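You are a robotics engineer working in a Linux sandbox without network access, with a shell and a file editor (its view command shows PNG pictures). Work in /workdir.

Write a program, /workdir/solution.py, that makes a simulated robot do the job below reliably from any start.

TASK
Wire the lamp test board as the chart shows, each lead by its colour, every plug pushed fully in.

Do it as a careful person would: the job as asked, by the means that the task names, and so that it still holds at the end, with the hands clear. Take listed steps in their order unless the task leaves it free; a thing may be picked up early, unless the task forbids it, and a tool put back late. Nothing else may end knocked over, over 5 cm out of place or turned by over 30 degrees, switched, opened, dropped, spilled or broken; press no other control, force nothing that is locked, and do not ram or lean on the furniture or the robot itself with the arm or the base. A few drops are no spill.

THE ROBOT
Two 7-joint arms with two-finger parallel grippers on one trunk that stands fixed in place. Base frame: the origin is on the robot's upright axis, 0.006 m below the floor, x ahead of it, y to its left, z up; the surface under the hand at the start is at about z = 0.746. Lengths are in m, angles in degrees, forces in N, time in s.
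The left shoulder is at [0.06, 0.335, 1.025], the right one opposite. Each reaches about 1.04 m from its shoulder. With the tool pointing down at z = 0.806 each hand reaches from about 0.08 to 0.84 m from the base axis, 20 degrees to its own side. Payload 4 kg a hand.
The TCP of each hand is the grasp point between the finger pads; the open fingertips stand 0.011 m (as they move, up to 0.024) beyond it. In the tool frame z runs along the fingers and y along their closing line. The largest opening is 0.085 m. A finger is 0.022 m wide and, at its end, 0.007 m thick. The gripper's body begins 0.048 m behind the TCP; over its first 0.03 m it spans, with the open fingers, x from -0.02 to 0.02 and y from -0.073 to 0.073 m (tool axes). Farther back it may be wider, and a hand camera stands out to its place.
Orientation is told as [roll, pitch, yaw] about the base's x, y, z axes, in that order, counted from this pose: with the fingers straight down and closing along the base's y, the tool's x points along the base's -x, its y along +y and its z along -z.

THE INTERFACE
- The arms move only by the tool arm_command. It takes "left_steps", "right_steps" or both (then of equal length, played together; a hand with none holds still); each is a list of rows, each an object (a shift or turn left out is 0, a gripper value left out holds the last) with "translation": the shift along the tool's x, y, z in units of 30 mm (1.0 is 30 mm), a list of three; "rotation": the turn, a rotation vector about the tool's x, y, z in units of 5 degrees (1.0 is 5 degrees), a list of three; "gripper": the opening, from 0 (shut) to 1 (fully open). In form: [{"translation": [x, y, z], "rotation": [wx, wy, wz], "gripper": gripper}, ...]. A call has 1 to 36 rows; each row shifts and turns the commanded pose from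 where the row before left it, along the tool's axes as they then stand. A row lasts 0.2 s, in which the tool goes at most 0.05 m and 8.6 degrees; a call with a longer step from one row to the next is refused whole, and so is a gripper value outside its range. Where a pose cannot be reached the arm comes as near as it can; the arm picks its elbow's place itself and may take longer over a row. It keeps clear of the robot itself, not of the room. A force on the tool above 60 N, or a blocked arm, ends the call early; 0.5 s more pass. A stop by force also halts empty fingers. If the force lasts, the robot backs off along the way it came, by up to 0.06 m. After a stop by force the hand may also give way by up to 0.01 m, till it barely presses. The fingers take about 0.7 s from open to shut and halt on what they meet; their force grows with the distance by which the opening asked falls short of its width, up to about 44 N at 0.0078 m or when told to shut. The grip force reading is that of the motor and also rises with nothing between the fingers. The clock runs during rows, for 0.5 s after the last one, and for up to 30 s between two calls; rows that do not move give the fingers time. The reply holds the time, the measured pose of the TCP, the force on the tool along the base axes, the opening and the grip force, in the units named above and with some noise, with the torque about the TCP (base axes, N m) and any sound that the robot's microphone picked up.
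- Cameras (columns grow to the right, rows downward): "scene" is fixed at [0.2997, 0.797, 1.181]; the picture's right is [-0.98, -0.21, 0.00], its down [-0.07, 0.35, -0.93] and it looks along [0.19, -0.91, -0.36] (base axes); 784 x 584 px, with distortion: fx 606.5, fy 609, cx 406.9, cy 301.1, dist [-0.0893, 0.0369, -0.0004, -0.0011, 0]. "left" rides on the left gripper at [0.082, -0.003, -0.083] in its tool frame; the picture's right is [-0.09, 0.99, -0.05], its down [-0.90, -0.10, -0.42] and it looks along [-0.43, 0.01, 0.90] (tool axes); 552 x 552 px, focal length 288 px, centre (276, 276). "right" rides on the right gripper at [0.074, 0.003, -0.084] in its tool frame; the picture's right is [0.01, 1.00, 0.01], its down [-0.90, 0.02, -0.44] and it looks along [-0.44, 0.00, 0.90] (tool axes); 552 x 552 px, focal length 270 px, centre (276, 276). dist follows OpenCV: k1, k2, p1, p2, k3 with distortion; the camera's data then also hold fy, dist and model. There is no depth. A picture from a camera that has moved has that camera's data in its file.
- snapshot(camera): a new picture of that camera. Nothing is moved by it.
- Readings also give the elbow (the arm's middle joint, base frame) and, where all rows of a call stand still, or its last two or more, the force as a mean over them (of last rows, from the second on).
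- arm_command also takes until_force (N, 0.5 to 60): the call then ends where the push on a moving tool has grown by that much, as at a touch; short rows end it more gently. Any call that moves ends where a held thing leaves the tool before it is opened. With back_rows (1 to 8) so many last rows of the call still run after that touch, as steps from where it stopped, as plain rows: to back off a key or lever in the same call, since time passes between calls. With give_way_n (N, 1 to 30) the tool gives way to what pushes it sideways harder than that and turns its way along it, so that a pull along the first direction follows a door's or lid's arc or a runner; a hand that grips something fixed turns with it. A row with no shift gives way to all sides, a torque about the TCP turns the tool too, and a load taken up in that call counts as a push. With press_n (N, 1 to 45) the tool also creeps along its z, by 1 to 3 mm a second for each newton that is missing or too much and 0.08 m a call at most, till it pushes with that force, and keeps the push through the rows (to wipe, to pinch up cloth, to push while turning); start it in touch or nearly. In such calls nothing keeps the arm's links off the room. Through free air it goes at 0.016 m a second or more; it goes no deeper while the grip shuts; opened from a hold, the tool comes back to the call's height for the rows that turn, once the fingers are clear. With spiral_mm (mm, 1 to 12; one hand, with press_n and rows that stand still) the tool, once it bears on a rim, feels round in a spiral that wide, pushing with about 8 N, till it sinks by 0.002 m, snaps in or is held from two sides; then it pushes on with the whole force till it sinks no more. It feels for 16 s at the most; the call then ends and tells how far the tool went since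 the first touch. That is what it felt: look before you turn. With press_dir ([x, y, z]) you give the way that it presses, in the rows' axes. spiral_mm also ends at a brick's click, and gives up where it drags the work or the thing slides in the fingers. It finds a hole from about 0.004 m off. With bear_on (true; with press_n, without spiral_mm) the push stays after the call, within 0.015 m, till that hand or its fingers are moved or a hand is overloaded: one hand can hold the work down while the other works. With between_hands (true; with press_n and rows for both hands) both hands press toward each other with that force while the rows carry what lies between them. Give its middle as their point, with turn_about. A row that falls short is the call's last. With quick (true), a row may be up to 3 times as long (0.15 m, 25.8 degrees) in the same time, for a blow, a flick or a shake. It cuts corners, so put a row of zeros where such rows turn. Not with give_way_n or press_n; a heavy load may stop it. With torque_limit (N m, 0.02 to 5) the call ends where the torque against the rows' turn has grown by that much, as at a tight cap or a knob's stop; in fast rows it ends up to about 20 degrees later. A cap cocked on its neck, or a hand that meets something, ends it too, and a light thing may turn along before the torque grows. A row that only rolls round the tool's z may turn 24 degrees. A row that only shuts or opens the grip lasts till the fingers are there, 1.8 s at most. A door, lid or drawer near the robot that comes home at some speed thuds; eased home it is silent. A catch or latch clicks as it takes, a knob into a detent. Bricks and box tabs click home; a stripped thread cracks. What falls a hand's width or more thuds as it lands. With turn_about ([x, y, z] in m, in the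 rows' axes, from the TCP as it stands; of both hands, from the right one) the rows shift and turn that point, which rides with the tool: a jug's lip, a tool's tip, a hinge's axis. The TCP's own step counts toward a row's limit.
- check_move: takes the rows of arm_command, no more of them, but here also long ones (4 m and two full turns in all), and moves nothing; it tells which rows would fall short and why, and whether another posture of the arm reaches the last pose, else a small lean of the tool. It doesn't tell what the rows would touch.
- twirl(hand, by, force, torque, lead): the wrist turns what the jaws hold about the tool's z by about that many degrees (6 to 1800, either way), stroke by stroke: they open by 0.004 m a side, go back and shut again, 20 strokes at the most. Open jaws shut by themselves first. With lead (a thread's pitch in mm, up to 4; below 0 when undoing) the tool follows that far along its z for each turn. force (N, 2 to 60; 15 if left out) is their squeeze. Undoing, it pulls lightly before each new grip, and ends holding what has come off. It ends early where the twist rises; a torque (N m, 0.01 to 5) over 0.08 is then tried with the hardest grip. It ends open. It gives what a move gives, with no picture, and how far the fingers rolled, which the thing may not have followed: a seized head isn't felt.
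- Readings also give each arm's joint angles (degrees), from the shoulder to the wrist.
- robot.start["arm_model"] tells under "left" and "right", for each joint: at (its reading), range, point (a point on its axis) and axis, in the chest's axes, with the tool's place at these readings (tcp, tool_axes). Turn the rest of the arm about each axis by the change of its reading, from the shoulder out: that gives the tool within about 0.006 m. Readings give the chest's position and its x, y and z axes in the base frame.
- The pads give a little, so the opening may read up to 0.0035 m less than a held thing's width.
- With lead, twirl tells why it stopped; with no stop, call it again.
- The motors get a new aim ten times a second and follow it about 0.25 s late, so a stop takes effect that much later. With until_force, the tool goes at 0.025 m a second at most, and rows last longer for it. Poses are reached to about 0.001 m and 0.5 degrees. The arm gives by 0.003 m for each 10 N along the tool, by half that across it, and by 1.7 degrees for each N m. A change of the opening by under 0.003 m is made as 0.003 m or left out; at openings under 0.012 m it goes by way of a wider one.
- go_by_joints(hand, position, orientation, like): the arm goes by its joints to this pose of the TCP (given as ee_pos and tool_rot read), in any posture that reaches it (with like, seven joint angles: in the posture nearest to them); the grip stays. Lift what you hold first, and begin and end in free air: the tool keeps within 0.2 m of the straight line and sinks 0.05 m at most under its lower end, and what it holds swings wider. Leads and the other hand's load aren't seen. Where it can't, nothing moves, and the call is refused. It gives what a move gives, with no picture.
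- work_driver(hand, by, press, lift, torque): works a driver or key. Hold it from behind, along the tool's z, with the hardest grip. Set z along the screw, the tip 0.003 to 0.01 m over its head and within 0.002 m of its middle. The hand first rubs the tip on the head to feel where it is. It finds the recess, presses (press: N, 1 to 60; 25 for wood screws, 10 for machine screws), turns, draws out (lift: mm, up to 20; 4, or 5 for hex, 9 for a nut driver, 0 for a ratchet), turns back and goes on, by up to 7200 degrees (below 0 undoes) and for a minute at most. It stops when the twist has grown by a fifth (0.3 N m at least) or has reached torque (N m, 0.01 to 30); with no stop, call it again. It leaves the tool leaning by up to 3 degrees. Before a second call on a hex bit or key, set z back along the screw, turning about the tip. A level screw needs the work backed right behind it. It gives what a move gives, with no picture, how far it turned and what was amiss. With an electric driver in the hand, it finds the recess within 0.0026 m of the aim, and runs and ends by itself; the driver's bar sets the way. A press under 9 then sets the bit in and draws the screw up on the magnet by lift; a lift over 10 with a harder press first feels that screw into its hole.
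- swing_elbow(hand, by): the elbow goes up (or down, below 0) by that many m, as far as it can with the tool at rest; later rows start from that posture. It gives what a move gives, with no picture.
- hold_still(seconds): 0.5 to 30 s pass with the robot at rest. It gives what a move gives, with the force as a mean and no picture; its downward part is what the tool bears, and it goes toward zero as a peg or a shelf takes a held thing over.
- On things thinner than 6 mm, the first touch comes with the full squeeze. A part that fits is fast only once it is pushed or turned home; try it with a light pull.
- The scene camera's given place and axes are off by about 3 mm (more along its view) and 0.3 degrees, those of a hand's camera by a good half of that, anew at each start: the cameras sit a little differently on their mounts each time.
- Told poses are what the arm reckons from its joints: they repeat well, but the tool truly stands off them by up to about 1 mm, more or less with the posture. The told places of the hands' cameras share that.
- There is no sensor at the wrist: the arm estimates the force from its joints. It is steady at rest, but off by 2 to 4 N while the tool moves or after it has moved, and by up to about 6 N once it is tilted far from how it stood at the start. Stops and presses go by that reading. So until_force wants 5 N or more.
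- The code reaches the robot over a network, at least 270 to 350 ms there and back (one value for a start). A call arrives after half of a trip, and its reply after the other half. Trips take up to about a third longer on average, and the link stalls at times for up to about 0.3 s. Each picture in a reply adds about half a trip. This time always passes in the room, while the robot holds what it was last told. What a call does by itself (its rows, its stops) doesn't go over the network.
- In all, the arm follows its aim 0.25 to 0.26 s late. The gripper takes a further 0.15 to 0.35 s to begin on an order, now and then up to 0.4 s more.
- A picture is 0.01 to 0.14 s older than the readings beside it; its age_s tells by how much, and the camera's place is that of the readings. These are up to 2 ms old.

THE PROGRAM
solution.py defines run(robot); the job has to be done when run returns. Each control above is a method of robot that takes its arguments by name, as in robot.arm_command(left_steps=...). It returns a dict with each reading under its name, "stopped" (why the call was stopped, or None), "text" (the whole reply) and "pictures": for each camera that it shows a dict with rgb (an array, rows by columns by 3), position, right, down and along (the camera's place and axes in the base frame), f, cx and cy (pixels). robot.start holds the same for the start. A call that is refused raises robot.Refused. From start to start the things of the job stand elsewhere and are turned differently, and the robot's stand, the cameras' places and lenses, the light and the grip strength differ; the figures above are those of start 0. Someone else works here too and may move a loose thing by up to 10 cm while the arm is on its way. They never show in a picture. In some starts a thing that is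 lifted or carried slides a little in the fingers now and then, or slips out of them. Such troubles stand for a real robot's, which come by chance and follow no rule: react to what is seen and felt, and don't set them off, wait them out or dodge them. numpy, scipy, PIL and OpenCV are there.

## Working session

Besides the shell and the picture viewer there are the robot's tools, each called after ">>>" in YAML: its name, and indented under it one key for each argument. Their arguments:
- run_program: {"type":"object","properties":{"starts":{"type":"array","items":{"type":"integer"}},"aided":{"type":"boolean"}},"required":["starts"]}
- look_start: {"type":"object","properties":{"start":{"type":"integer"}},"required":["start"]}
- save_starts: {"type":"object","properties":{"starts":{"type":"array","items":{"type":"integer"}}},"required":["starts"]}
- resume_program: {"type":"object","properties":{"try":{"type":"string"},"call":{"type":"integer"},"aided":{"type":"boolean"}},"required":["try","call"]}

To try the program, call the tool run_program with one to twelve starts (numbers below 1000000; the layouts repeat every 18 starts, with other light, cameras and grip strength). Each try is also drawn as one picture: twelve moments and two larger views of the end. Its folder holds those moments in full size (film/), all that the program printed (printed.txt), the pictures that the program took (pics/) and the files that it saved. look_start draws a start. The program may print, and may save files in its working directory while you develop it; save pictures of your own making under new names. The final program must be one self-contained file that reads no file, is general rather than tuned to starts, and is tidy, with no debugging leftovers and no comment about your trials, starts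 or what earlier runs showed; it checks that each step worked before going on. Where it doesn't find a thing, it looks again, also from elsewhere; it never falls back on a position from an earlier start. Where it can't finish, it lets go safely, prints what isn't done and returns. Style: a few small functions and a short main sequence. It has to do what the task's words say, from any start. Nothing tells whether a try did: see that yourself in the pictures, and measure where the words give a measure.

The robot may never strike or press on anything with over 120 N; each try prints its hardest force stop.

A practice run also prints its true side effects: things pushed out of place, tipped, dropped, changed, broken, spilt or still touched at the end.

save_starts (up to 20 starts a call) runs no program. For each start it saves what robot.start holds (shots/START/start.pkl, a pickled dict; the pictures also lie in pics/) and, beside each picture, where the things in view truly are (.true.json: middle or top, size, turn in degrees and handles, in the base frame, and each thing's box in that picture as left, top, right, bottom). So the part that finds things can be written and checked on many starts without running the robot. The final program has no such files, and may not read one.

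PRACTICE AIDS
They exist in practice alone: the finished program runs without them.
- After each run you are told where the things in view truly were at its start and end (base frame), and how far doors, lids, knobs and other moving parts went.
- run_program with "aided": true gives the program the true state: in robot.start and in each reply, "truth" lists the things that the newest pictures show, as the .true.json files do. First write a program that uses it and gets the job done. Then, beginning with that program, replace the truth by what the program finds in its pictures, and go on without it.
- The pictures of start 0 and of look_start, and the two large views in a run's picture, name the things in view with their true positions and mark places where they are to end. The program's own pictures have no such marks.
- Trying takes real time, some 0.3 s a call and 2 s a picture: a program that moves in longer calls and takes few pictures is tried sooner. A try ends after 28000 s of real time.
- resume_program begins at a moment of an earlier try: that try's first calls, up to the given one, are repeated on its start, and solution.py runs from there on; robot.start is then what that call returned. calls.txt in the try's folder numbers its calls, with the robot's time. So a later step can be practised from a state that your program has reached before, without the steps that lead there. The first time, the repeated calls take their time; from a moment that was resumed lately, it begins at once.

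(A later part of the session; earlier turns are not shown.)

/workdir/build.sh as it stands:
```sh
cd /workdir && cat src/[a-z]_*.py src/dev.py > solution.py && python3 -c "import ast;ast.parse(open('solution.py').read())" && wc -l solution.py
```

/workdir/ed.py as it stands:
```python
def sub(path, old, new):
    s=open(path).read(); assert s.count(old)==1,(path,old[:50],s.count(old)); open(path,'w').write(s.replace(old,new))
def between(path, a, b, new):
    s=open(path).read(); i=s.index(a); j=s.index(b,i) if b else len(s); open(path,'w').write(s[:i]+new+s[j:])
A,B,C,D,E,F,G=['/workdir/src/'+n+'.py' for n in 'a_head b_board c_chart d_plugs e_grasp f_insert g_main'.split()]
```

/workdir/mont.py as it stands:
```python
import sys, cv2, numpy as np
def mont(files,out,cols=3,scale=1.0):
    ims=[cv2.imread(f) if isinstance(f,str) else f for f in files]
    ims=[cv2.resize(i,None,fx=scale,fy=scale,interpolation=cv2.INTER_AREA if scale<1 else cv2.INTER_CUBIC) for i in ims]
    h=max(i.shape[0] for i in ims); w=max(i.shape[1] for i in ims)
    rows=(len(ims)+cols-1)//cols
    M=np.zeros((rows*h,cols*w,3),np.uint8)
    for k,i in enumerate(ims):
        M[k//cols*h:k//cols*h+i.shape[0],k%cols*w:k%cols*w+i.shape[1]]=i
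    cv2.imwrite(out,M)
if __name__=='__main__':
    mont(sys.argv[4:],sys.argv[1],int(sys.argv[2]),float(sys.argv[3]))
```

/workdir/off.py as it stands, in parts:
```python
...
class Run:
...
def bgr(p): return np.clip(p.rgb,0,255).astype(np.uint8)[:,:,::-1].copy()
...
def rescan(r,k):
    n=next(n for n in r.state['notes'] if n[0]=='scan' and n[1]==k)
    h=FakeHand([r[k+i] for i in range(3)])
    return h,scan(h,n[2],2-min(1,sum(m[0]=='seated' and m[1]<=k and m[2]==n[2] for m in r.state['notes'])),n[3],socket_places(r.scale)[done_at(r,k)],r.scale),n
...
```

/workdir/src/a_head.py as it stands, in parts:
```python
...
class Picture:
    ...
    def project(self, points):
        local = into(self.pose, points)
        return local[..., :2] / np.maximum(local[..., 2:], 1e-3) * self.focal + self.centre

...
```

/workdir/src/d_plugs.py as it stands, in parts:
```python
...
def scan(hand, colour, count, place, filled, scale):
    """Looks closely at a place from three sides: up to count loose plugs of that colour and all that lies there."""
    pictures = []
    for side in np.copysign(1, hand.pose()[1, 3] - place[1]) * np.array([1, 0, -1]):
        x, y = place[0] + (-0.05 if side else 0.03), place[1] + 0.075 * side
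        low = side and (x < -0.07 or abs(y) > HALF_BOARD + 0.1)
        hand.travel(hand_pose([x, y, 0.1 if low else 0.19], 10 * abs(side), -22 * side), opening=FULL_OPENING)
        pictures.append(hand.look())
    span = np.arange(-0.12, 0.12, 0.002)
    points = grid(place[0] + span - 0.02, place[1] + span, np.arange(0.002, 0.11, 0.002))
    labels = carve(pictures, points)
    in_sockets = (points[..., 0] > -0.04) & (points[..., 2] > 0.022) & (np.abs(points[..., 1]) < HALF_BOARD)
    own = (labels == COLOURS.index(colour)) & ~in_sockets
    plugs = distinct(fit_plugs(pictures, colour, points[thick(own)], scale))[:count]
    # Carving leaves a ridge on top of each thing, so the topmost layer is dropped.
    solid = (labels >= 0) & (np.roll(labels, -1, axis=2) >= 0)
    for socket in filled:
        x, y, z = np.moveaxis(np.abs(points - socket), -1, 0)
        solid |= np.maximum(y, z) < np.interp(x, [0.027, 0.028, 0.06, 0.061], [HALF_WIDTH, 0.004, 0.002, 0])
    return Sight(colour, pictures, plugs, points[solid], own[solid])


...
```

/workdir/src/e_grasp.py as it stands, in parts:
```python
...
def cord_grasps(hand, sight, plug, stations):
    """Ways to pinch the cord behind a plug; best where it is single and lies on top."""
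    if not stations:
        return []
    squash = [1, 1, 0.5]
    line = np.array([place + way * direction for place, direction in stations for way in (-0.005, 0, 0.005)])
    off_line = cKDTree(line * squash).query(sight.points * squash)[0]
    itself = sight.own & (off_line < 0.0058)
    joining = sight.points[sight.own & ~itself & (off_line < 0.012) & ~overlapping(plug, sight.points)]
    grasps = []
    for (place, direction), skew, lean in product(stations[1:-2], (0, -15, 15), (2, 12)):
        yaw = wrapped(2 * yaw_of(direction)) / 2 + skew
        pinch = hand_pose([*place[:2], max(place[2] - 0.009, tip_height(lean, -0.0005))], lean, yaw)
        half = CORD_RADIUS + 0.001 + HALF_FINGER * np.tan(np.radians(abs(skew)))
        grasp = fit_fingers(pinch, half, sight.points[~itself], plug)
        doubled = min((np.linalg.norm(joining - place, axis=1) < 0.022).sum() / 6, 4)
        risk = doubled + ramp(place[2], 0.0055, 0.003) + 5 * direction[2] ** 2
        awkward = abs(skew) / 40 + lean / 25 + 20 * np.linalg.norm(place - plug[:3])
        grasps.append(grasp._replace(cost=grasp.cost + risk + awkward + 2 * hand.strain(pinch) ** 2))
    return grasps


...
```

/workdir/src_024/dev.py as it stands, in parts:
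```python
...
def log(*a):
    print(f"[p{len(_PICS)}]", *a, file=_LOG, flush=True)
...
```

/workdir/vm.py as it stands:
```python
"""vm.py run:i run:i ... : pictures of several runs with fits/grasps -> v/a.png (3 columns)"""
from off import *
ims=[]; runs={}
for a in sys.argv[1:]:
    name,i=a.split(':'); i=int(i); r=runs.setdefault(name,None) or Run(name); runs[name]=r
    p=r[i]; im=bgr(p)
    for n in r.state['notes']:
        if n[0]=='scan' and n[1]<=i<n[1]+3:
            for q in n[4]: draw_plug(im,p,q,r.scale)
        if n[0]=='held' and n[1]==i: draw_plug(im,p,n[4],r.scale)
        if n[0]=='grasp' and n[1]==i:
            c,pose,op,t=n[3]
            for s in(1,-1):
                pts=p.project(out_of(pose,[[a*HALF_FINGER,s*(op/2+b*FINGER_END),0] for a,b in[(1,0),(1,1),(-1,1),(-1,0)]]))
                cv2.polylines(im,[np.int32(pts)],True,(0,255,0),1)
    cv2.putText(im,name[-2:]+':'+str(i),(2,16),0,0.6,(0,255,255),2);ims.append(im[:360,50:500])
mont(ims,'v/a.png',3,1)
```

View /workdir/v/a.png

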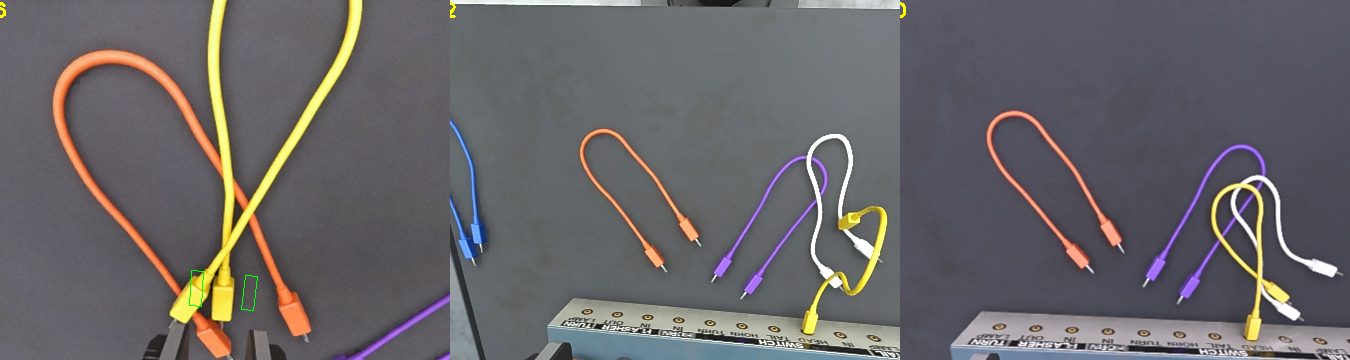

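```bash
cd /workdir && python3 - <<'EOF'
from off import *
r=Run('025_start29'); h,s,n=rescan(r,23); print(n[3])
ims=[]
pal=np.array([[0,0,255],[0,140,255],[0,255,255],[0,200,0],[255,80,0],[255,0,160],[255,255,255],[0,0,0]],np.uint8)
for p in s.pictures:
    u,v=p.project(np.array([-0.112,-0.19,0.006])).astype(int); sl=np.s_[max(v-50,0):v+50,max(u-50,0):u+50]
    ims+= [cv2.resize(x[sl],(220,220),interpolation=0) for x in (bgr(p),pal[p.labels])]
mont(ims,'v/a.png',6,1)
EOF
```

```text
  plug 0.95 [-111.  -180.7    5.5    8.6   -1.8    0.1]
  plug 0.52 [-160.3 -186.7    3.4   19.    -0.1   -1.1]
[-0.1243 -0.1352  0.0054  3.9559 -0.9873 -0.0397]
```

View /workdir/v/a.png

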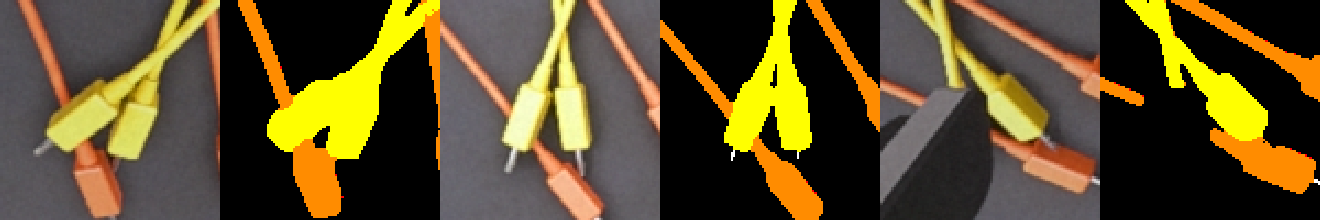

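```bash
cd /workdir && cat > /tmp/p10.py <<'EOF'
import sys; sys.path.insert(0,'/workdir')
from ed import *
sub(D,"place[0] + (-0.05 if side else 0.03)","place[0] + (-0.01 if side else 0.03)")
sub(D,"low = side and (x < -0.07 or","low = side and (x < -0.035 or")
sub(D,"[x, y, 0.1 if low else 0.19]","[x, y, 0.115 if low else 0.19]")
sub(E,"        doubled = min((np.linalg.norm(joining - place, axis=1) < 0.022).sum() / 6, 4)\n","""        along = (joining[np.linalg.norm(joining - place, axis=1) < 0.05] - place) @ direction
        doubled = min((along > 0).sum(), (along < 0).sum(), 12) / 3
""")
EOF
python3 /tmp/p10.py && sh build.sh && python3 t9.py 025_start29:19 025_start29:31 025_start83:19 024_start83:57 024_start83:85 024_start83:122 024_start83:142; cp -r src src_026
```

```text
1359 solution.py
025_start29:19 yellow grasp 10.5 pinch 2.2 [23, 24] [-209.  -83.   -0.] 1.4 s
025_start29:31 yellow grasp 7.03 pinch 2.3 [25, 24] [-190. -172.   -0.] 1.3 s
025_start83:19 yellow grasp 6.09 pinch 2.16 [24, 25] [-226.  -79.   -0.] 1.3 s
024_start83:57 yellow grasp 14.19 pinch 2.3 [19, 20] [-210. -105.   -0.] 1.3 s
024_start83:85 green grasp 8.29 pinch 1.71 [23, 26] [-231.  171.   -0.] 1.3 s
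024_start83:122 green grasp 28.85 pinch 2.64 [24] [-85. 177.  -0.] 1.2 s
024_start83:142 green grasp 12.15 pinch 2.57 [26] [-143.  274.   -0.] 1.2 s
```

>>> run_program:
  starts: [92,94,95,98,100,101,103,105,106,107]

```text
start 92: the program ran to its end; ended at 1504 s after 671 calls; force stops 0; side effects: none; picture: runs/026_start92/film.png
truly, at the start (base frame, m): red lead middle [0.377, 0.328, 0.745]; red plug middle [0.475, 0.358, 0.748], turned -78.0 degrees; red plug middle [0.467, 0.276, 0.748], turned -110.0 degrees; green lead middle [0.436, 0.278, 0.746]; green plug middle [0.538, 0.247, 0.748], turned -128.0 degrees; green plug middle [0.475, 0.181, 0.748], turned -138.0 degrees; white lead middle [0.421, 0.07, 0.745]; white plug middle [0.478, 0.138, 0.748], turned -85.0 degrees; white plug middle [0.527, 0.09, 0.748], turned -62.0 degrees; yellow lead middle [0.417, -0.054, 0.745]; yellow plug middle [0.509, 0.009, 0.748], turned -74.0 degrees; yellow plug middle [0.51, -0.116, 0.748], turned -103.0 degrees; purple lead middle [0.553, -0.063, 0.745]; purple plug middle [0.644, -0.03, 0.748], turned -116.0 degrees; purple plug middle [0.643, -0.1, 0.748], turned -65.0 degrees; orange lead middle [0.496, -0.211, 0.747]
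truly, at the end (base frame, m): red lead middle [0.565, 0.068, 0.76]; red plug middle [0.655, 0.128, 0.778], turned -90.0 degrees; red plug middle [0.655, 0.008, 0.778], turned -90.0 degrees; green lead middle [0.562, 0.186, 0.761]; green plug middle [0.655, 0.208, 0.778], turned -90.0 degrees; green plug middle [0.655, 0.168, 0.778], turned -90.0 degrees; white lead middle [0.565, -0.016, 0.761]; white plug middle [0.655, 0.048, 0.778], turned -90.0 degrees; white plug middle [0.655, -0.072, 0.778], turned -90.0 degrees; yellow lead middle [0.575, 0.027, 0.765]; yellow plug middle [0.654, -0.032, 0.778], turned -91.0 degrees; yellow plug middle [0.655, 0.088, 0.778], turned -89.0 degrees; purple lead middle [0.563, -0.192, 0.76]; purple plug middle [0.655, -0.152, 0.778], turned -90.0 degrees; purple plug middle [0.655, -0.232, 0.778], turned -90.0 degrees; orange lead middle [0.562, -0.295, 0.77]
no yellow plug could be taken

start 94: the program ran to its end; ended at 1677 s after 728 calls; force stops 0; side effects: none; picture: runs/026_start94/film.png
truly, at the start (base frame, m): red lead middle [0.623, 0.288, 0.743]; red plug middle [0.72, 0.241, 0.747], turned -126.0 degrees; red plug middle [0.666, 0.205, 0.747], turned -135.0 degrees; green lead middle [0.494, 0.168, 0.743]; green plug middle [0.57, 0.118, 0.747], turned -153.0 degrees; green plug middle [0.559, 0.095, 0.747], turned -139.0 degrees; white lead middle [0.36, 0.023, 0.743]; white plug middle [0.451, 0.014, 0.747], turned -108.0 degrees; white plug middle [0.442, -0.044, 0.747], turned -108.0 degrees; yellow lead middle [0.391, -0.093, 0.743]; yellow plug middle [0.49, -0.087, 0.747], turned -101.0 degrees; yellow plug middle [0.481, -0.133, 0.747], turned -101.0 degrees; purple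 lead middle [0.441, -0.181, 0.743]; purple plug middle [0.537, -0.149, 0.747], turned -78.0 degrees; purple plug middle [0.536, -0.192, 0.747], turned -84.0 degrees; orange lead middle [0.286, -0.315, 0.743]
truly, at the end (base frame, m): red lead middle [0.517, 0.007, 0.759]; red plug middle [0.621, 0.043, 0.778], turned -105.0 degrees; red plug middle [0.588, -0.074, 0.778], turned -106.0 degrees; green lead middle [0.546, 0.118, 0.76]; green plug middle [0.644, 0.122, 0.778], turned -106.0 degrees; green plug middle [0.632, 0.082, 0.778], turned -106.0 degrees; white lead middle [0.494, -0.069, 0.763]; white plug middle [0.598, -0.035, 0.778], turned -105.0 degrees; white plug middle [0.565, -0.153, 0.777], turned -106.0 degrees; yellow lead middle [0.506, -0.03, 0.761]; yellow plug middle [0.61, 0.004, 0.778], turned -105.0 degrees; yellow plug middle [0.577, -0.114, 0.778], turned -106.0 degrees; purple lead middle [0.443, -0.246, 0.76]; purple plug middle [0.544, -0.232, 0.778], turned -106.0 degrees; purple plug middle [0.522, -0.311, 0.778], turned -106.0 degrees; orange lead middle [0.415, -0.345, 0.76]
the fingers did not shut on the blue plug alone
the fingers came down on something
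the fingers came down on something

start 95: the program ran to its end; ended at 1474 s after 671 calls; force stops 0; side effects: none; picture: runs/026_start95/film.png
truly, at the start (base frame, m): red lead middle [0.503, 0.156, 0.737]; red plug middle [0.598, 0.168, 0.74], turned -93.0 degrees; red plug middle [0.599, 0.133, 0.74], turned -105.0 degrees; green lead middle [0.435, 0.065, 0.737]; green plug middle [0.517, 0.106, 0.74], turned -107.0 degrees; green plug middle [0.538, 0.035, 0.74], turned -91.0 degrees; white lead middle [0.385, -0.066, 0.737]; white plug middle [0.459, -0.019, 0.74], turned -64.0 degrees; white plug middle [0.489, -0.059, 0.74], turned -76.0 degrees; yellow lead middle [0.439, -0.141, 0.74]; yellow plug middle [0.516, -0.14, 0.74], turned -115.0 degrees; yellow plug middle [0.537, -0.127, 0.741], turned -104.0 degrees; purple lead middle [0.373, -0.166, 0.737]; purple plug middle [0.438, -0.25, 0.74], turned -134.0 degrees; purple plug middle [0.372, -0.254, 0.74], turned -155.0 degrees; orange lead middle [0.363, -0.296, 0.737]
truly, at the end (base frame, m): red lead middle [0.529, 0.052, 0.756]; red plug middle [0.62, 0.066, 0.77], turned -105.0 degrees; red plug middle [0.59, -0.047, 0.77], turned -105.0 degrees; green lead middle [0.545, 0.13, 0.751]; green plug middle [0.64, 0.142, 0.77], turned -105.0 degrees; green plug middle [0.631, 0.103, 0.77], turned -104.0 degrees; white lead middle [0.501, -0.039, 0.752]; white plug middle [0.601, -0.01, 0.77], turned -104.0 degrees; white plug middle [0.571, -0.123, 0.77], turned -105.0 degrees; yellow lead middle [0.508, -0.015, 0.754]; yellow plug middle [0.611, 0.028, 0.77], turned -104.0 degrees; yellow plug middle [0.582, -0.085, 0.77], turned -105.0 degrees; purple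 lead middle [0.454, -0.207, 0.755]; purple plug middle [0.552, -0.199, 0.77], turned -104.0 degrees; purple plug middle [0.531, -0.274, 0.77], turned -105.0 degrees; orange lead middle [0.427, -0.31, 0.753]

start 98: the program ran to its end; ended at 2440 s after 977 calls; force stops 0; side effects: none; picture: runs/026_start98/film.png
truly, at the start (base frame, m): red lead middle [0.473, 0.269, 0.751]; red plug middle [0.582, 0.279, 0.754], turned -95.0 degrees; red plug middle [0.543, 0.198, 0.754], turned -115.0 degrees; green lead middle [0.471, 0.052, 0.751]; green plug middle [0.556, 0.102, 0.754], turned -66.0 degrees; green plug middle [0.563, 0.077, 0.754], turned -65.0 degrees; white lead middle [0.441, -0.015, 0.751]; white plug middle [0.533, 0.021, 0.754], turned -82.0 degrees; white plug middle [0.539, -0.024, 0.754], turned -82.0 degrees; yellow lead middle [0.469, -0.065, 0.753]; yellow plug middle [0.55, -0.129, 0.754], turned -139.0 degrees; yellow plug middle [0.524, -0.134, 0.754], turned -122.0 degrees; purple lead middle [0.39, -0.148, 0.751]; purple plug middle [0.495, -0.162, 0.754], turned -91.0 degrees; purple plug middle [0.444, -0.23, 0.754], turned -127.0 degrees; orange lead middle [0.443, -0.294, 0.751]
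truly, at the end (base frame, m): red lead middle [0.549, 0.232, 0.768]; red plug middle [0.662, 0.227, 0.785], turned -130.0 degrees; red plug middle [0.584, 0.133, 0.785], turned -130.0 degrees; green lead middle [0.622, 0.32, 0.768]; green plug middle [0.715, 0.289, 0.785], turned -130.0 degrees; green plug middle [0.69, 0.257, 0.785], turned -130.0 degrees; white lead middle [0.519, 0.203, 0.781]; white plug middle [0.552, 0.194, 0.762], turned 163.0 degrees; white plug middle [0.531, 0.07, 0.785], turned -130.0 degrees; yellow lead middle [0.518, 0.189, 0.781]; yellow plug middle [0.637, 0.195, 0.785], turned -130.0 degrees; yellow plug middle [0.557, 0.102, 0.785], turned -130.0 degrees; purple lead middle [0.385, 0.04, 0.767]; purple plug middle [0.479, 0.007, 0.785], turned -130.0 degrees; purple plug middle [0.426, -0.055, 0.785], turned -130.0 degrees; orange lead middle [0.316, -0.044, 0.761]
the lead is caught
no white plug could be taken
no white plug could be taken
no white plug could be taken
no white plug could be taken
no white plug could be taken
no white plug could be taken
no white plug could be taken
no white plug could be taken
no white plug could be taken
no white plug could be taken
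no white plug could be taken
no white plug could be taken
no white plug could be taken
no white plug could be taken
no white plug could be taken
no white plug could be taken
no white plug could be taken
no white plug could be taken
no white plug could be taken
no white plug could be taken
no white plug could be taken
no white plug could be taken
no white plug could be taken
no white plug could be taken
not done: the white plug is not fully in socket 5 from the left

start 100: the program ran to its end; ended at 1577 s after 709 calls; force stops 0; side effects: none; picture: runs/026_start100/film.png
truly, at the start (base frame, m): red lead middle [0.399, 0.443, 0.736]; red plug middle [0.494, 0.46, 0.739], turned -102.0 degrees; red plug middle [0.496, 0.425, 0.739], turned -84.0 degrees; green lead middle [0.442, 0.344, 0.736]; green plug middle [0.543, 0.357, 0.739], turned -90.0 degrees; green plug middle [0.528, 0.291, 0.739], turned -109.0 degrees; white lead middle [0.411, 0.153, 0.736]; white plug middle [0.479, 0.229, 0.739], turned -59.0 degrees; white plug middle [0.52, 0.149, 0.739], turned -79.0 degrees; yellow lead middle [0.404, 0.084, 0.736]; yellow plug middle [0.495, 0.133, 0.739], turned -73.0 degrees; yellow plug middle [0.502, 0.067, 0.739], turned -82.0 degrees; purple lead middle [0.461, -0.023, 0.736]; purple plug middle [0.534, 0.03, 0.739], turned -72.0 degrees; purple plug middle [0.562, 0.005, 0.739], turned -66.0 degrees; orange lead middle [0.468, -0.114, 0.736]
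truly, at the end (base frame, m): red lead middle [0.532, 0.286, 0.752]; red plug middle [0.612, 0.363, 0.771], turned -84.0 degrees; red plug middle [0.627, 0.239, 0.771], turned -84.0 degrees; green lead middle [0.512, 0.417, 0.752]; green plug middle [0.603, 0.446, 0.771], turned -84.0 degrees; green plug middle [0.609, 0.405, 0.771], turned -84.0 degrees; white lead middle [0.54, 0.211, 0.751]; white plug middle [0.622, 0.28, 0.771], turned -84.0 degrees; white plug middle [0.635, 0.156, 0.771], turned -84.0 degrees; yellow lead middle [0.535, 0.26, 0.753]; yellow plug middle [0.618, 0.322, 0.771], turned -83.0 degrees; yellow plug middle [0.632, 0.198, 0.771], turned -84.0 degrees; purple lead middle [0.558, 0.021, 0.752]; purple plug middle [0.646, 0.073, 0.771], turned -84.0 degrees; purple plug middle [0.655, -0.01, 0.771], turned -84.0 degrees; orange lead middle [0.569, -0.084, 0.752]

start 101: the program ran to its end; ended at 1720 s after 762 calls; force stops 0; side effects: none; picture: runs/026_start101/film.png
truly, at the start (base frame, m): red lead middle [0.447, 0.349, 0.745]; red plug middle [0.53, 0.319, 0.748], turned -134.0 degrees; red plug middle [0.517, 0.274, 0.748], turned -148.0 degrees; green lead middle [0.442, 0.231, 0.746]; green plug middle [0.52, 0.204, 0.748], turned -122.0 degrees; green plug middle [0.537, 0.207, 0.749], turned -125.0 degrees; white lead middle [0.499, 0.058, 0.746]; white plug middle [0.567, 0.107, 0.748], turned -43.0 degrees; white plug middle [0.6, 0.07, 0.748], turned -51.0 degrees; yellow lead middle [0.41, -0.039, 0.746]; yellow plug middle [0.505, -0.051, 0.749], turned -100.0 degrees; yellow plug middle [0.502, -0.033, 0.748], turned -80.0 degrees; purple lead middle [0.509, 0.008, 0.745]; purple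 plug middle [0.6, -0.029, 0.748], turned -125.0 degrees; purple plug middle [0.574, -0.066, 0.748], turned -126.0 degrees; orange lead middle [0.449, -0.177, 0.745]
truly, at the end (base frame, m): red lead middle [0.573, 0.145, 0.761]; red plug middle [0.672, 0.193, 0.778], turned -99.0 degrees; red plug middle [0.652, 0.074, 0.778], turned -100.0 degrees; green lead middle [0.592, 0.255, 0.761]; green plug middle [0.679, 0.232, 0.778], turned -100.0 degrees; green plug middle [0.686, 0.272, 0.778], turned -100.0 degrees; white lead middle [0.567, 0.085, 0.761]; white plug middle [0.657, 0.114, 0.778], turned -99.0 degrees; white plug middle [0.638, -0.005, 0.778], turned -100.0 degrees; yellow lead middle [0.613, 0.093, 0.824]; yellow plug middle [0.645, 0.035, 0.779], turned 80.0 degrees; yellow plug middle [0.666, 0.153, 0.779], turned 85.0 degrees; purple lead middle [0.527, -0.108, 0.761]; purple plug middle [0.625, -0.084, 0.778], turned -99.0 degrees; orange lead middle [0.509, -0.208, 0.761]; orange plug middle [0.605, -0.202, 0.778], turned -100.0 degrees
no yellow plug could be taken

start 103: the program ran to its end; ended at 1673 s after 723 calls; force stops 0; side effects: none; picture: runs/026_start103/film.png
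truly, at the start (base frame, m): red lead middle [0.355, 0.314, 0.735]; red plug middle [0.453, 0.255, 0.738], turned -133.0 degrees; red plug middle [0.356, 0.212, 0.738], turned -158.0 degrees; green lead middle [0.356, 0.127, 0.735]; green plug middle [0.456, 0.082, 0.739], turned -130.0 degrees; green plug middle [0.382, 0.033, 0.738], turned -133.0 degrees; white lead middle [0.427, 0.087, 0.736]; white plug middle [0.515, 0.081, 0.738], turned -109.0 degrees; white plug middle [0.521, 0.049, 0.738], turned -97.0 degrees; yellow lead middle [0.408, -0.029, 0.735]; yellow plug middle [0.524, -0.057, 0.738], turned -109.0 degrees; yellow plug middle [0.439, -0.115, 0.738], turned -137.0 degrees; purple lead middle [0.407, -0.188, 0.735]; purple plug middle [0.485, -0.128, 0.738], turned -66.0 degrees; purple plug middle [0.504, -0.17, 0.738], turned -66.0 degrees; orange lead middle [0.37, -0.257, 0.735]
truly, at the end (base frame, m): red lead middle [0.486, 0.129, 0.753]; red plug middle [0.579, 0.189, 0.769], turned -91.0 degrees; red plug middle [0.576, 0.068, 0.769], turned -91.0 degrees; green lead middle [0.486, 0.252, 0.751]; green plug middle [0.58, 0.27, 0.769], turned -91.0 degrees; green plug middle [0.578, 0.229, 0.769], turned -91.0 degrees; white lead middle [0.487, 0.053, 0.75]; white plug middle [0.576, 0.108, 0.769], turned -91.0 degrees; white plug middle [0.576, -0.013, 0.769], turned -91.0 degrees; yellow lead middle [0.486, 0.085, 0.755]; yellow plug middle [0.578, 0.148, 0.769], turned -90.0 degrees; yellow plug middle [0.575, 0.027, 0.769], turned -91.0 degrees; purple lead middle [0.481, -0.134, 0.751]; purple plug middle [0.574, -0.094, 0.769], turned -91.0 degrees; purple plug middle [0.573, -0.175, 0.769], turned -91.0 degrees; orange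 lead middle [0.479, -0.235, 0.751]

start 105: the program ran to its end; ended at 2143 s after 939 calls; force stops 0; side effects: none; picture: runs/026_start105/film.png
truly, at the start (base frame, m): red lead middle [0.409, 0.42, 0.741]; red plug middle [0.476, 0.494, 0.744], turned -59.0 degrees; red plug middle [0.514, 0.42, 0.744], turned -72.0 degrees; green lead middle [0.458, 0.335, 0.741]; green plug middle [0.543, 0.275, 0.744], turned -110.0 degrees; green plug middle [0.497, 0.263, 0.744], turned -127.0 degrees; white lead middle [0.41, 0.184, 0.743]; white plug middle [0.496, 0.147, 0.745], turned -121.0 degrees; white plug middle [0.497, 0.194, 0.744], turned -70.0 degrees; yellow lead middle [0.391, 0.09, 0.741]; yellow plug middle [0.497, 0.12, 0.744], turned -86.0 degrees; yellow plug middle [0.471, 0.038, 0.744], turned -101.0 degrees; purple lead middle [0.431, -0.025, 0.742]; purple plug middle [0.511, 0.03, 0.744], turned -73.0 degrees; purple plug middle [0.525, -0.014, 0.744], turned -73.0 degrees; orange lead middle [0.368, -0.037, 0.743]
truly, at the end (base frame, m): red lead middle [0.487, 0.212, 0.757]; red plug middle [0.569, 0.278, 0.774], turned -83.0 degrees; red plug middle [0.583, 0.162, 0.774], turned -83.0 degrees; green lead middle [0.472, 0.337, 0.757]; green plug middle [0.56, 0.356, 0.774], turned -83.0 degrees; green plug middle [0.565, 0.317, 0.774], turned -83.0 degrees; white lead middle [0.513, 0.115, 0.761]; white plug middle [0.593, 0.085, 0.774], turned -84.0 degrees; white plug middle [0.578, 0.2, 0.774], turned -82.0 degrees; yellow lead middle [0.491, 0.168, 0.76]; yellow plug middle [0.574, 0.24, 0.774], turned -83.0 degrees; yellow plug middle [0.588, 0.123, 0.774], turned -83.0 degrees; purple lead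 middle [0.518, -0.05, 0.757]; purple plug middle [0.602, 0.007, 0.774], turned -83.0 degrees; purple plug middle [0.612, -0.07, 0.774], turned -83.0 degrees; orange lead middle [0.528, -0.14, 0.757]
the fingers came down on something
the fingers came down on something

start 106: the program ran to its end; ended at 1741 s after 764 calls; force stops 0; side effects: none; picture: runs/026_start106/film.png
truly, at the start (base frame, m): red lead middle [0.511, 0.286, 0.743]; red plug middle [0.595, 0.354, 0.746], turned -68.0 degrees; red plug middle [0.612, 0.258, 0.746], turned -86.0 degrees; green lead middle [0.485, 0.169, 0.743]; green plug middle [0.582, 0.189, 0.746], turned -92.0 degrees; green plug middle [0.579, 0.14, 0.746], turned -92.0 degrees; white lead middle [0.535, 0.012, 0.743]; white plug middle [0.587, 0.097, 0.746], turned -46.0 degrees; white plug middle [0.634, 0.04, 0.746], turned -67.0 degrees; yellow lead middle [0.541, -0.086, 0.744]; yellow plug middle [0.577, -0.001, 0.746], turned -40.0 degrees; yellow plug middle [0.615, -0.017, 0.746], turned -36.0 degrees; purple lead middle [0.549, -0.152, 0.743]; purple plug middle [0.63, -0.103, 0.746], turned -75.0 degrees; purple plug middle [0.639, -0.12, 0.746], turned -55.0 degrees; orange lead middle [0.503, -0.231, 0.743]
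truly, at the end (base frame, m): red lead middle [0.603, 0.113, 0.758]; red plug middle [0.698, 0.166, 0.776], turned -94.0 degrees; red plug middle [0.687, 0.047, 0.776], turned -95.0 degrees; green lead middle [0.61, 0.232, 0.759]; green plug middle [0.704, 0.245, 0.776], turned -95.0 degrees; green plug middle [0.701, 0.205, 0.776], turned -94.0 degrees; white lead middle [0.601, 0.03, 0.755]; white plug middle [0.691, 0.086, 0.776], turned -94.0 degrees; white plug middle [0.682, -0.032, 0.776], turned -95.0 degrees; yellow lead middle [0.605, 0.085, 0.759]; yellow plug middle [0.695, 0.126, 0.776], turned -94.0 degrees; yellow plug middle [0.685, 0.007, 0.776], turned -95.0 degrees; purple lead middle [0.581, -0.144, 0.759]; purple plug middle [0.676, -0.112, 0.776], turned -94.0 degrees; purple plug middle [0.67, -0.191, 0.776], turned -95.0 degrees; orange lead middle [0.572, -0.242, 0.759]
the fingers came down on something
the lead is caught

start 107: the program ran to its end; ended at 1628 s after 722 calls; force stops 0; side effects: none; picture: runs/026_start107/film.png
truly, at the start (base frame, m): red lead middle [0.3, 0.322, 0.736]; red plug middle [0.4, 0.339, 0.74], turned -80.0 degrees; red plug middle [0.38, 0.256, 0.74], turned -116.0 degrees; green lead middle [0.347, 0.225, 0.736]; green plug middle [0.445, 0.238, 0.74], turned -93.0 degrees; green plug middle [0.438, 0.215, 0.74], turned -81.0 degrees; white lead middle [0.454, 0.164, 0.736]; white plug middle [0.551, 0.201, 0.74], turned -88.0 degrees; white plug middle [0.542, 0.099, 0.74], turned -114.0 degrees; yellow lead middle [0.399, 0.05, 0.736]; yellow plug middle [0.492, 0.062, 0.74], turned -99.0 degrees; yellow plug middle [0.495, 0.04, 0.74], turned -81.0 degrees; purple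 lead middle [0.476, -0.012, 0.736]; purple plug middle [0.57, 0.008, 0.74], turned -91.0 degrees; purple plug middle [0.572, -0.017, 0.74], turned -79.0 degrees; orange lead middle [0.467, -0.173, 0.736]
truly, at the end (base frame, m): red lead middle [0.492, 0.273, 0.752]; red plug middle [0.577, 0.336, 0.77], turned -86.0 degrees; red plug middle [0.587, 0.216, 0.77], turned -86.0 degrees; green lead middle [0.48, 0.389, 0.753]; green plug middle [0.571, 0.416, 0.77], turned -86.0 degrees; green plug middle [0.575, 0.376, 0.77], turned -86.0 degrees; white lead middle [0.498, 0.191, 0.75]; white plug middle [0.583, 0.256, 0.77], turned -86.0 degrees; white plug middle [0.591, 0.137, 0.77], turned -86.0 degrees; yellow lead middle [0.494, 0.23, 0.754]; yellow plug middle [0.581, 0.296, 0.77], turned -86.0 degrees; yellow plug middle [0.589, 0.177, 0.77], turned -86.0 degrees; purple lead middle [0.52, 0.035, 0.761]; purple plug middle [0.598, 0.056, 0.77], turned -85.0 degrees; purple plug middle [0.603, -0.023, 0.77], turned -87.0 degrees; orange lead middle [0.515, -0.089, 0.752]
the fingers came down on something
the fingers did not shut on the red plug alone
the blue plug has slid too far in the fingers
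```

```bash
cd /workdir; cat > sm.sh <<'EOF'
for d in runs/$1_*; do l=$d/log.txt; echo "${d#*start}: HOME $(grep -c '  HOME' $l) NOT $(grep -c 'NOT HOME' $l) felt $(grep -c '  felt' $l) aside $(grep -c '  aside' $l) thud $(grep -c thud $l) variant $(grep -c variant $l) maxgap $(grep GAPS $l | tail -1 | grep -o ': [-0-9.]*' | tr -d ': ' | sort -n | tail -1)"; done
EOF
sh sm.sh 026; grep "calib" runs/026_start98/log.txt | cut -c1-30,100-170; grep -v "   cmd\|   press\|  front\|   park\|  board" runs/026_start98/log.txt | grep -B9 -A14 -m1 "no white" | cut -c1-100
```

```text
100: HOME 15 NOT 0 felt 0 aside 3 thud 0 variant 0 maxgap 1.0
101: HOME 14 NOT 0 felt 3 aside 4 thud 0 variant 0 maxgap 0.7
103: HOME 14 NOT 0 felt 2 aside 2 thud 0 variant 0 maxgap 0.6
105: HOME 14 NOT 0 felt 0 aside 15 thud 0 variant 0 maxgap 0.5
106: HOME 14 NOT 0 felt 2 aside 4 thud 0 variant 0 maxgap 1.0
107: HOME 14 NOT 0 felt 1 aside 4 thud 0 variant 0 maxgap 0.8
92: HOME 14 NOT 0 felt 0 aside 2 thud 0 variant 0 maxgap 1.5
94: HOME 14 NOT 0 felt 0 aside 4 thud 0 variant 0 maxgap 1.3
95: HOME 14 NOT 0 felt 1 aside 4 thud 0 variant 0 maxgap 1.2
98: HOME 13 NOT 0 felt 2 aside 8 thud 0 variant 0 maxgap 
[p8] calib left 48 53 0.15 [ 45  0.7479] 0.9964
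[p14] calib right 47 48 0.15 [615  0.749 ] 0.9901
[p145]   plug 0.96 [-13.  -30.    6.    2.8   0.    0. ]
[p148]   plug 1.08 [-43.2 111.9   9.   21.7  -8.3   0.2]
[p148]   grasp 6.76 [-50.5 108.9   4.2] yaw 32 open 28.0
[p148]   grasp 0.88 [-74.2  99.5   2.7] yaw 22 open 18.6
[p149]   aside [-74.  99.   3.] [-164.   19.    3.]
[p152]   plug 1.06 [-91.6  45.7   8.9  -7.6 -10.8   6.5]
[p152]   grasp 13.74 [-92.9  43.6   3.1] yaw -8 open 20.5
[p152]   grasp 1.72 [-169.2   55.8    7.2] yaw -5 open 18.6
[p153]   aside [-169.   56.    7.] [-199.  -44.    7.]
[p156] TROUBLE no white plug could be taken
[p157] lead white
[p157]   plug 1.09 [-116.2  130.     6.   -28.     0.     0. ]
[p160]   plug 1.13 [-119.3  239.2   16.8  -82.3  -18.    28. ]
[p160]   plug 1.11 [-117.9  113.5   38.   -31.1    2.7    6.4]
[p160]   plug 0.78 [-124.5  239.8   28.1  -98.8   16.    20.2]
[p160]   grasp 6.17 [-117.6  243.3   12. ] yaw -82 open 23.4
[p160] TROUBLE no white plug could be taken
[p161] lead white
[p161]   plug 1.08 [-116.3  130.4    6.   -27.9    0.     0. ]
[p162] lead white
[p162]   plug 1.08 [-117.7  245.1    6.   -82.9    0.     0. ]
[p162]   plug 1.01 [-114.6  118.6    6.   -29.2    0.     0. ]
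[p162]   plug 0.54 [-155.5 -162.3    6.   148.4    0.     0. ]
[p163] lead white
```

```bash
cd /workdir && grep -v "   cmd\|   press\|  front\|   park" runs/026_start98/log.txt | awk -F'[]p]' '$2>=157 && $2<=171' | grep "board\|grasp\|TROUBLE" | cut -c1-80; grep "p153\]" runs/026_start98/log.txt | grep cmd | sed 's/ q .*\]//; s/{.until_force.: /{/' | cut -c1-110; python3 vm.py 026_start98:146 026_start98:152 026_start98:154 026_start98:156 026_start98:158 026_start98:162
```

```text
[p160]   grasp 6.17 [-117.6  243.3   12. ] yaw -82 open 23.4
[p160] TROUBLE no white plug could be taken
[p166] TROUBLE no white plug could be taken
[p170]   grasp 8.94 [-118.4  247.3   13.8] yaw -77 open 23.4
[p170] TROUBLE no white plug could be taken
[p153]    cmd 1520.5 l 5 {15} [-169.2   56.5   19.1] [  0.3  -2.  -15.8] F [ 0. -2.  1.] w 0.0189 
[p153]    cmd 1522.2 l 4 {8} [-169.3   56.3    6.7] [  0.3  -2.  -15.8] F [-0. -3.  0.] w 0.0189 
[p153]    cmd 1523.8 l 1  [-168.9   56.2    7.1] [ -0.2  -2.1 -15.8] F [-0. -3.  0.] w 0.0003 
[p153]    cmd 1531.9 l 19 {10} [-199.3  -43.4   79.2] [  0.1  -2.  -12.3] F [ 0. -1.  1.] w 0.0003 
[p153]    cmd 1535.7 l 8 {8} [-198.6  -43.2    6.1] [  0.   -2.  -12.3] F [-0. -2.  2.] w 0.0003 
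[p153]    cmd 1537.3 l 1  [-198.5  -43.1    6. ] [  0.   -2.  -12.3] F [ 0. -2.  2.] w 0.0152 
[p153]    cmd 1539.2 l 5  [-199.9  -42.5   71.7] [  0.   -2.1 -12.3] F [-1. -2.  0.] w 0.0155 
[p153]    cmd 1540.8 l 4  [-197.1  -39.7  214.9] [ -0.4  -2.6 -12.6] F [ 4. -1. -9.] w 0.0155 
[p153]    cmd 1548.6 r 10  [-131.9 -123.7  114.8] [-0.2 -9.7 11.3] F [ 1. -1.  2.] w 0.0849 
```

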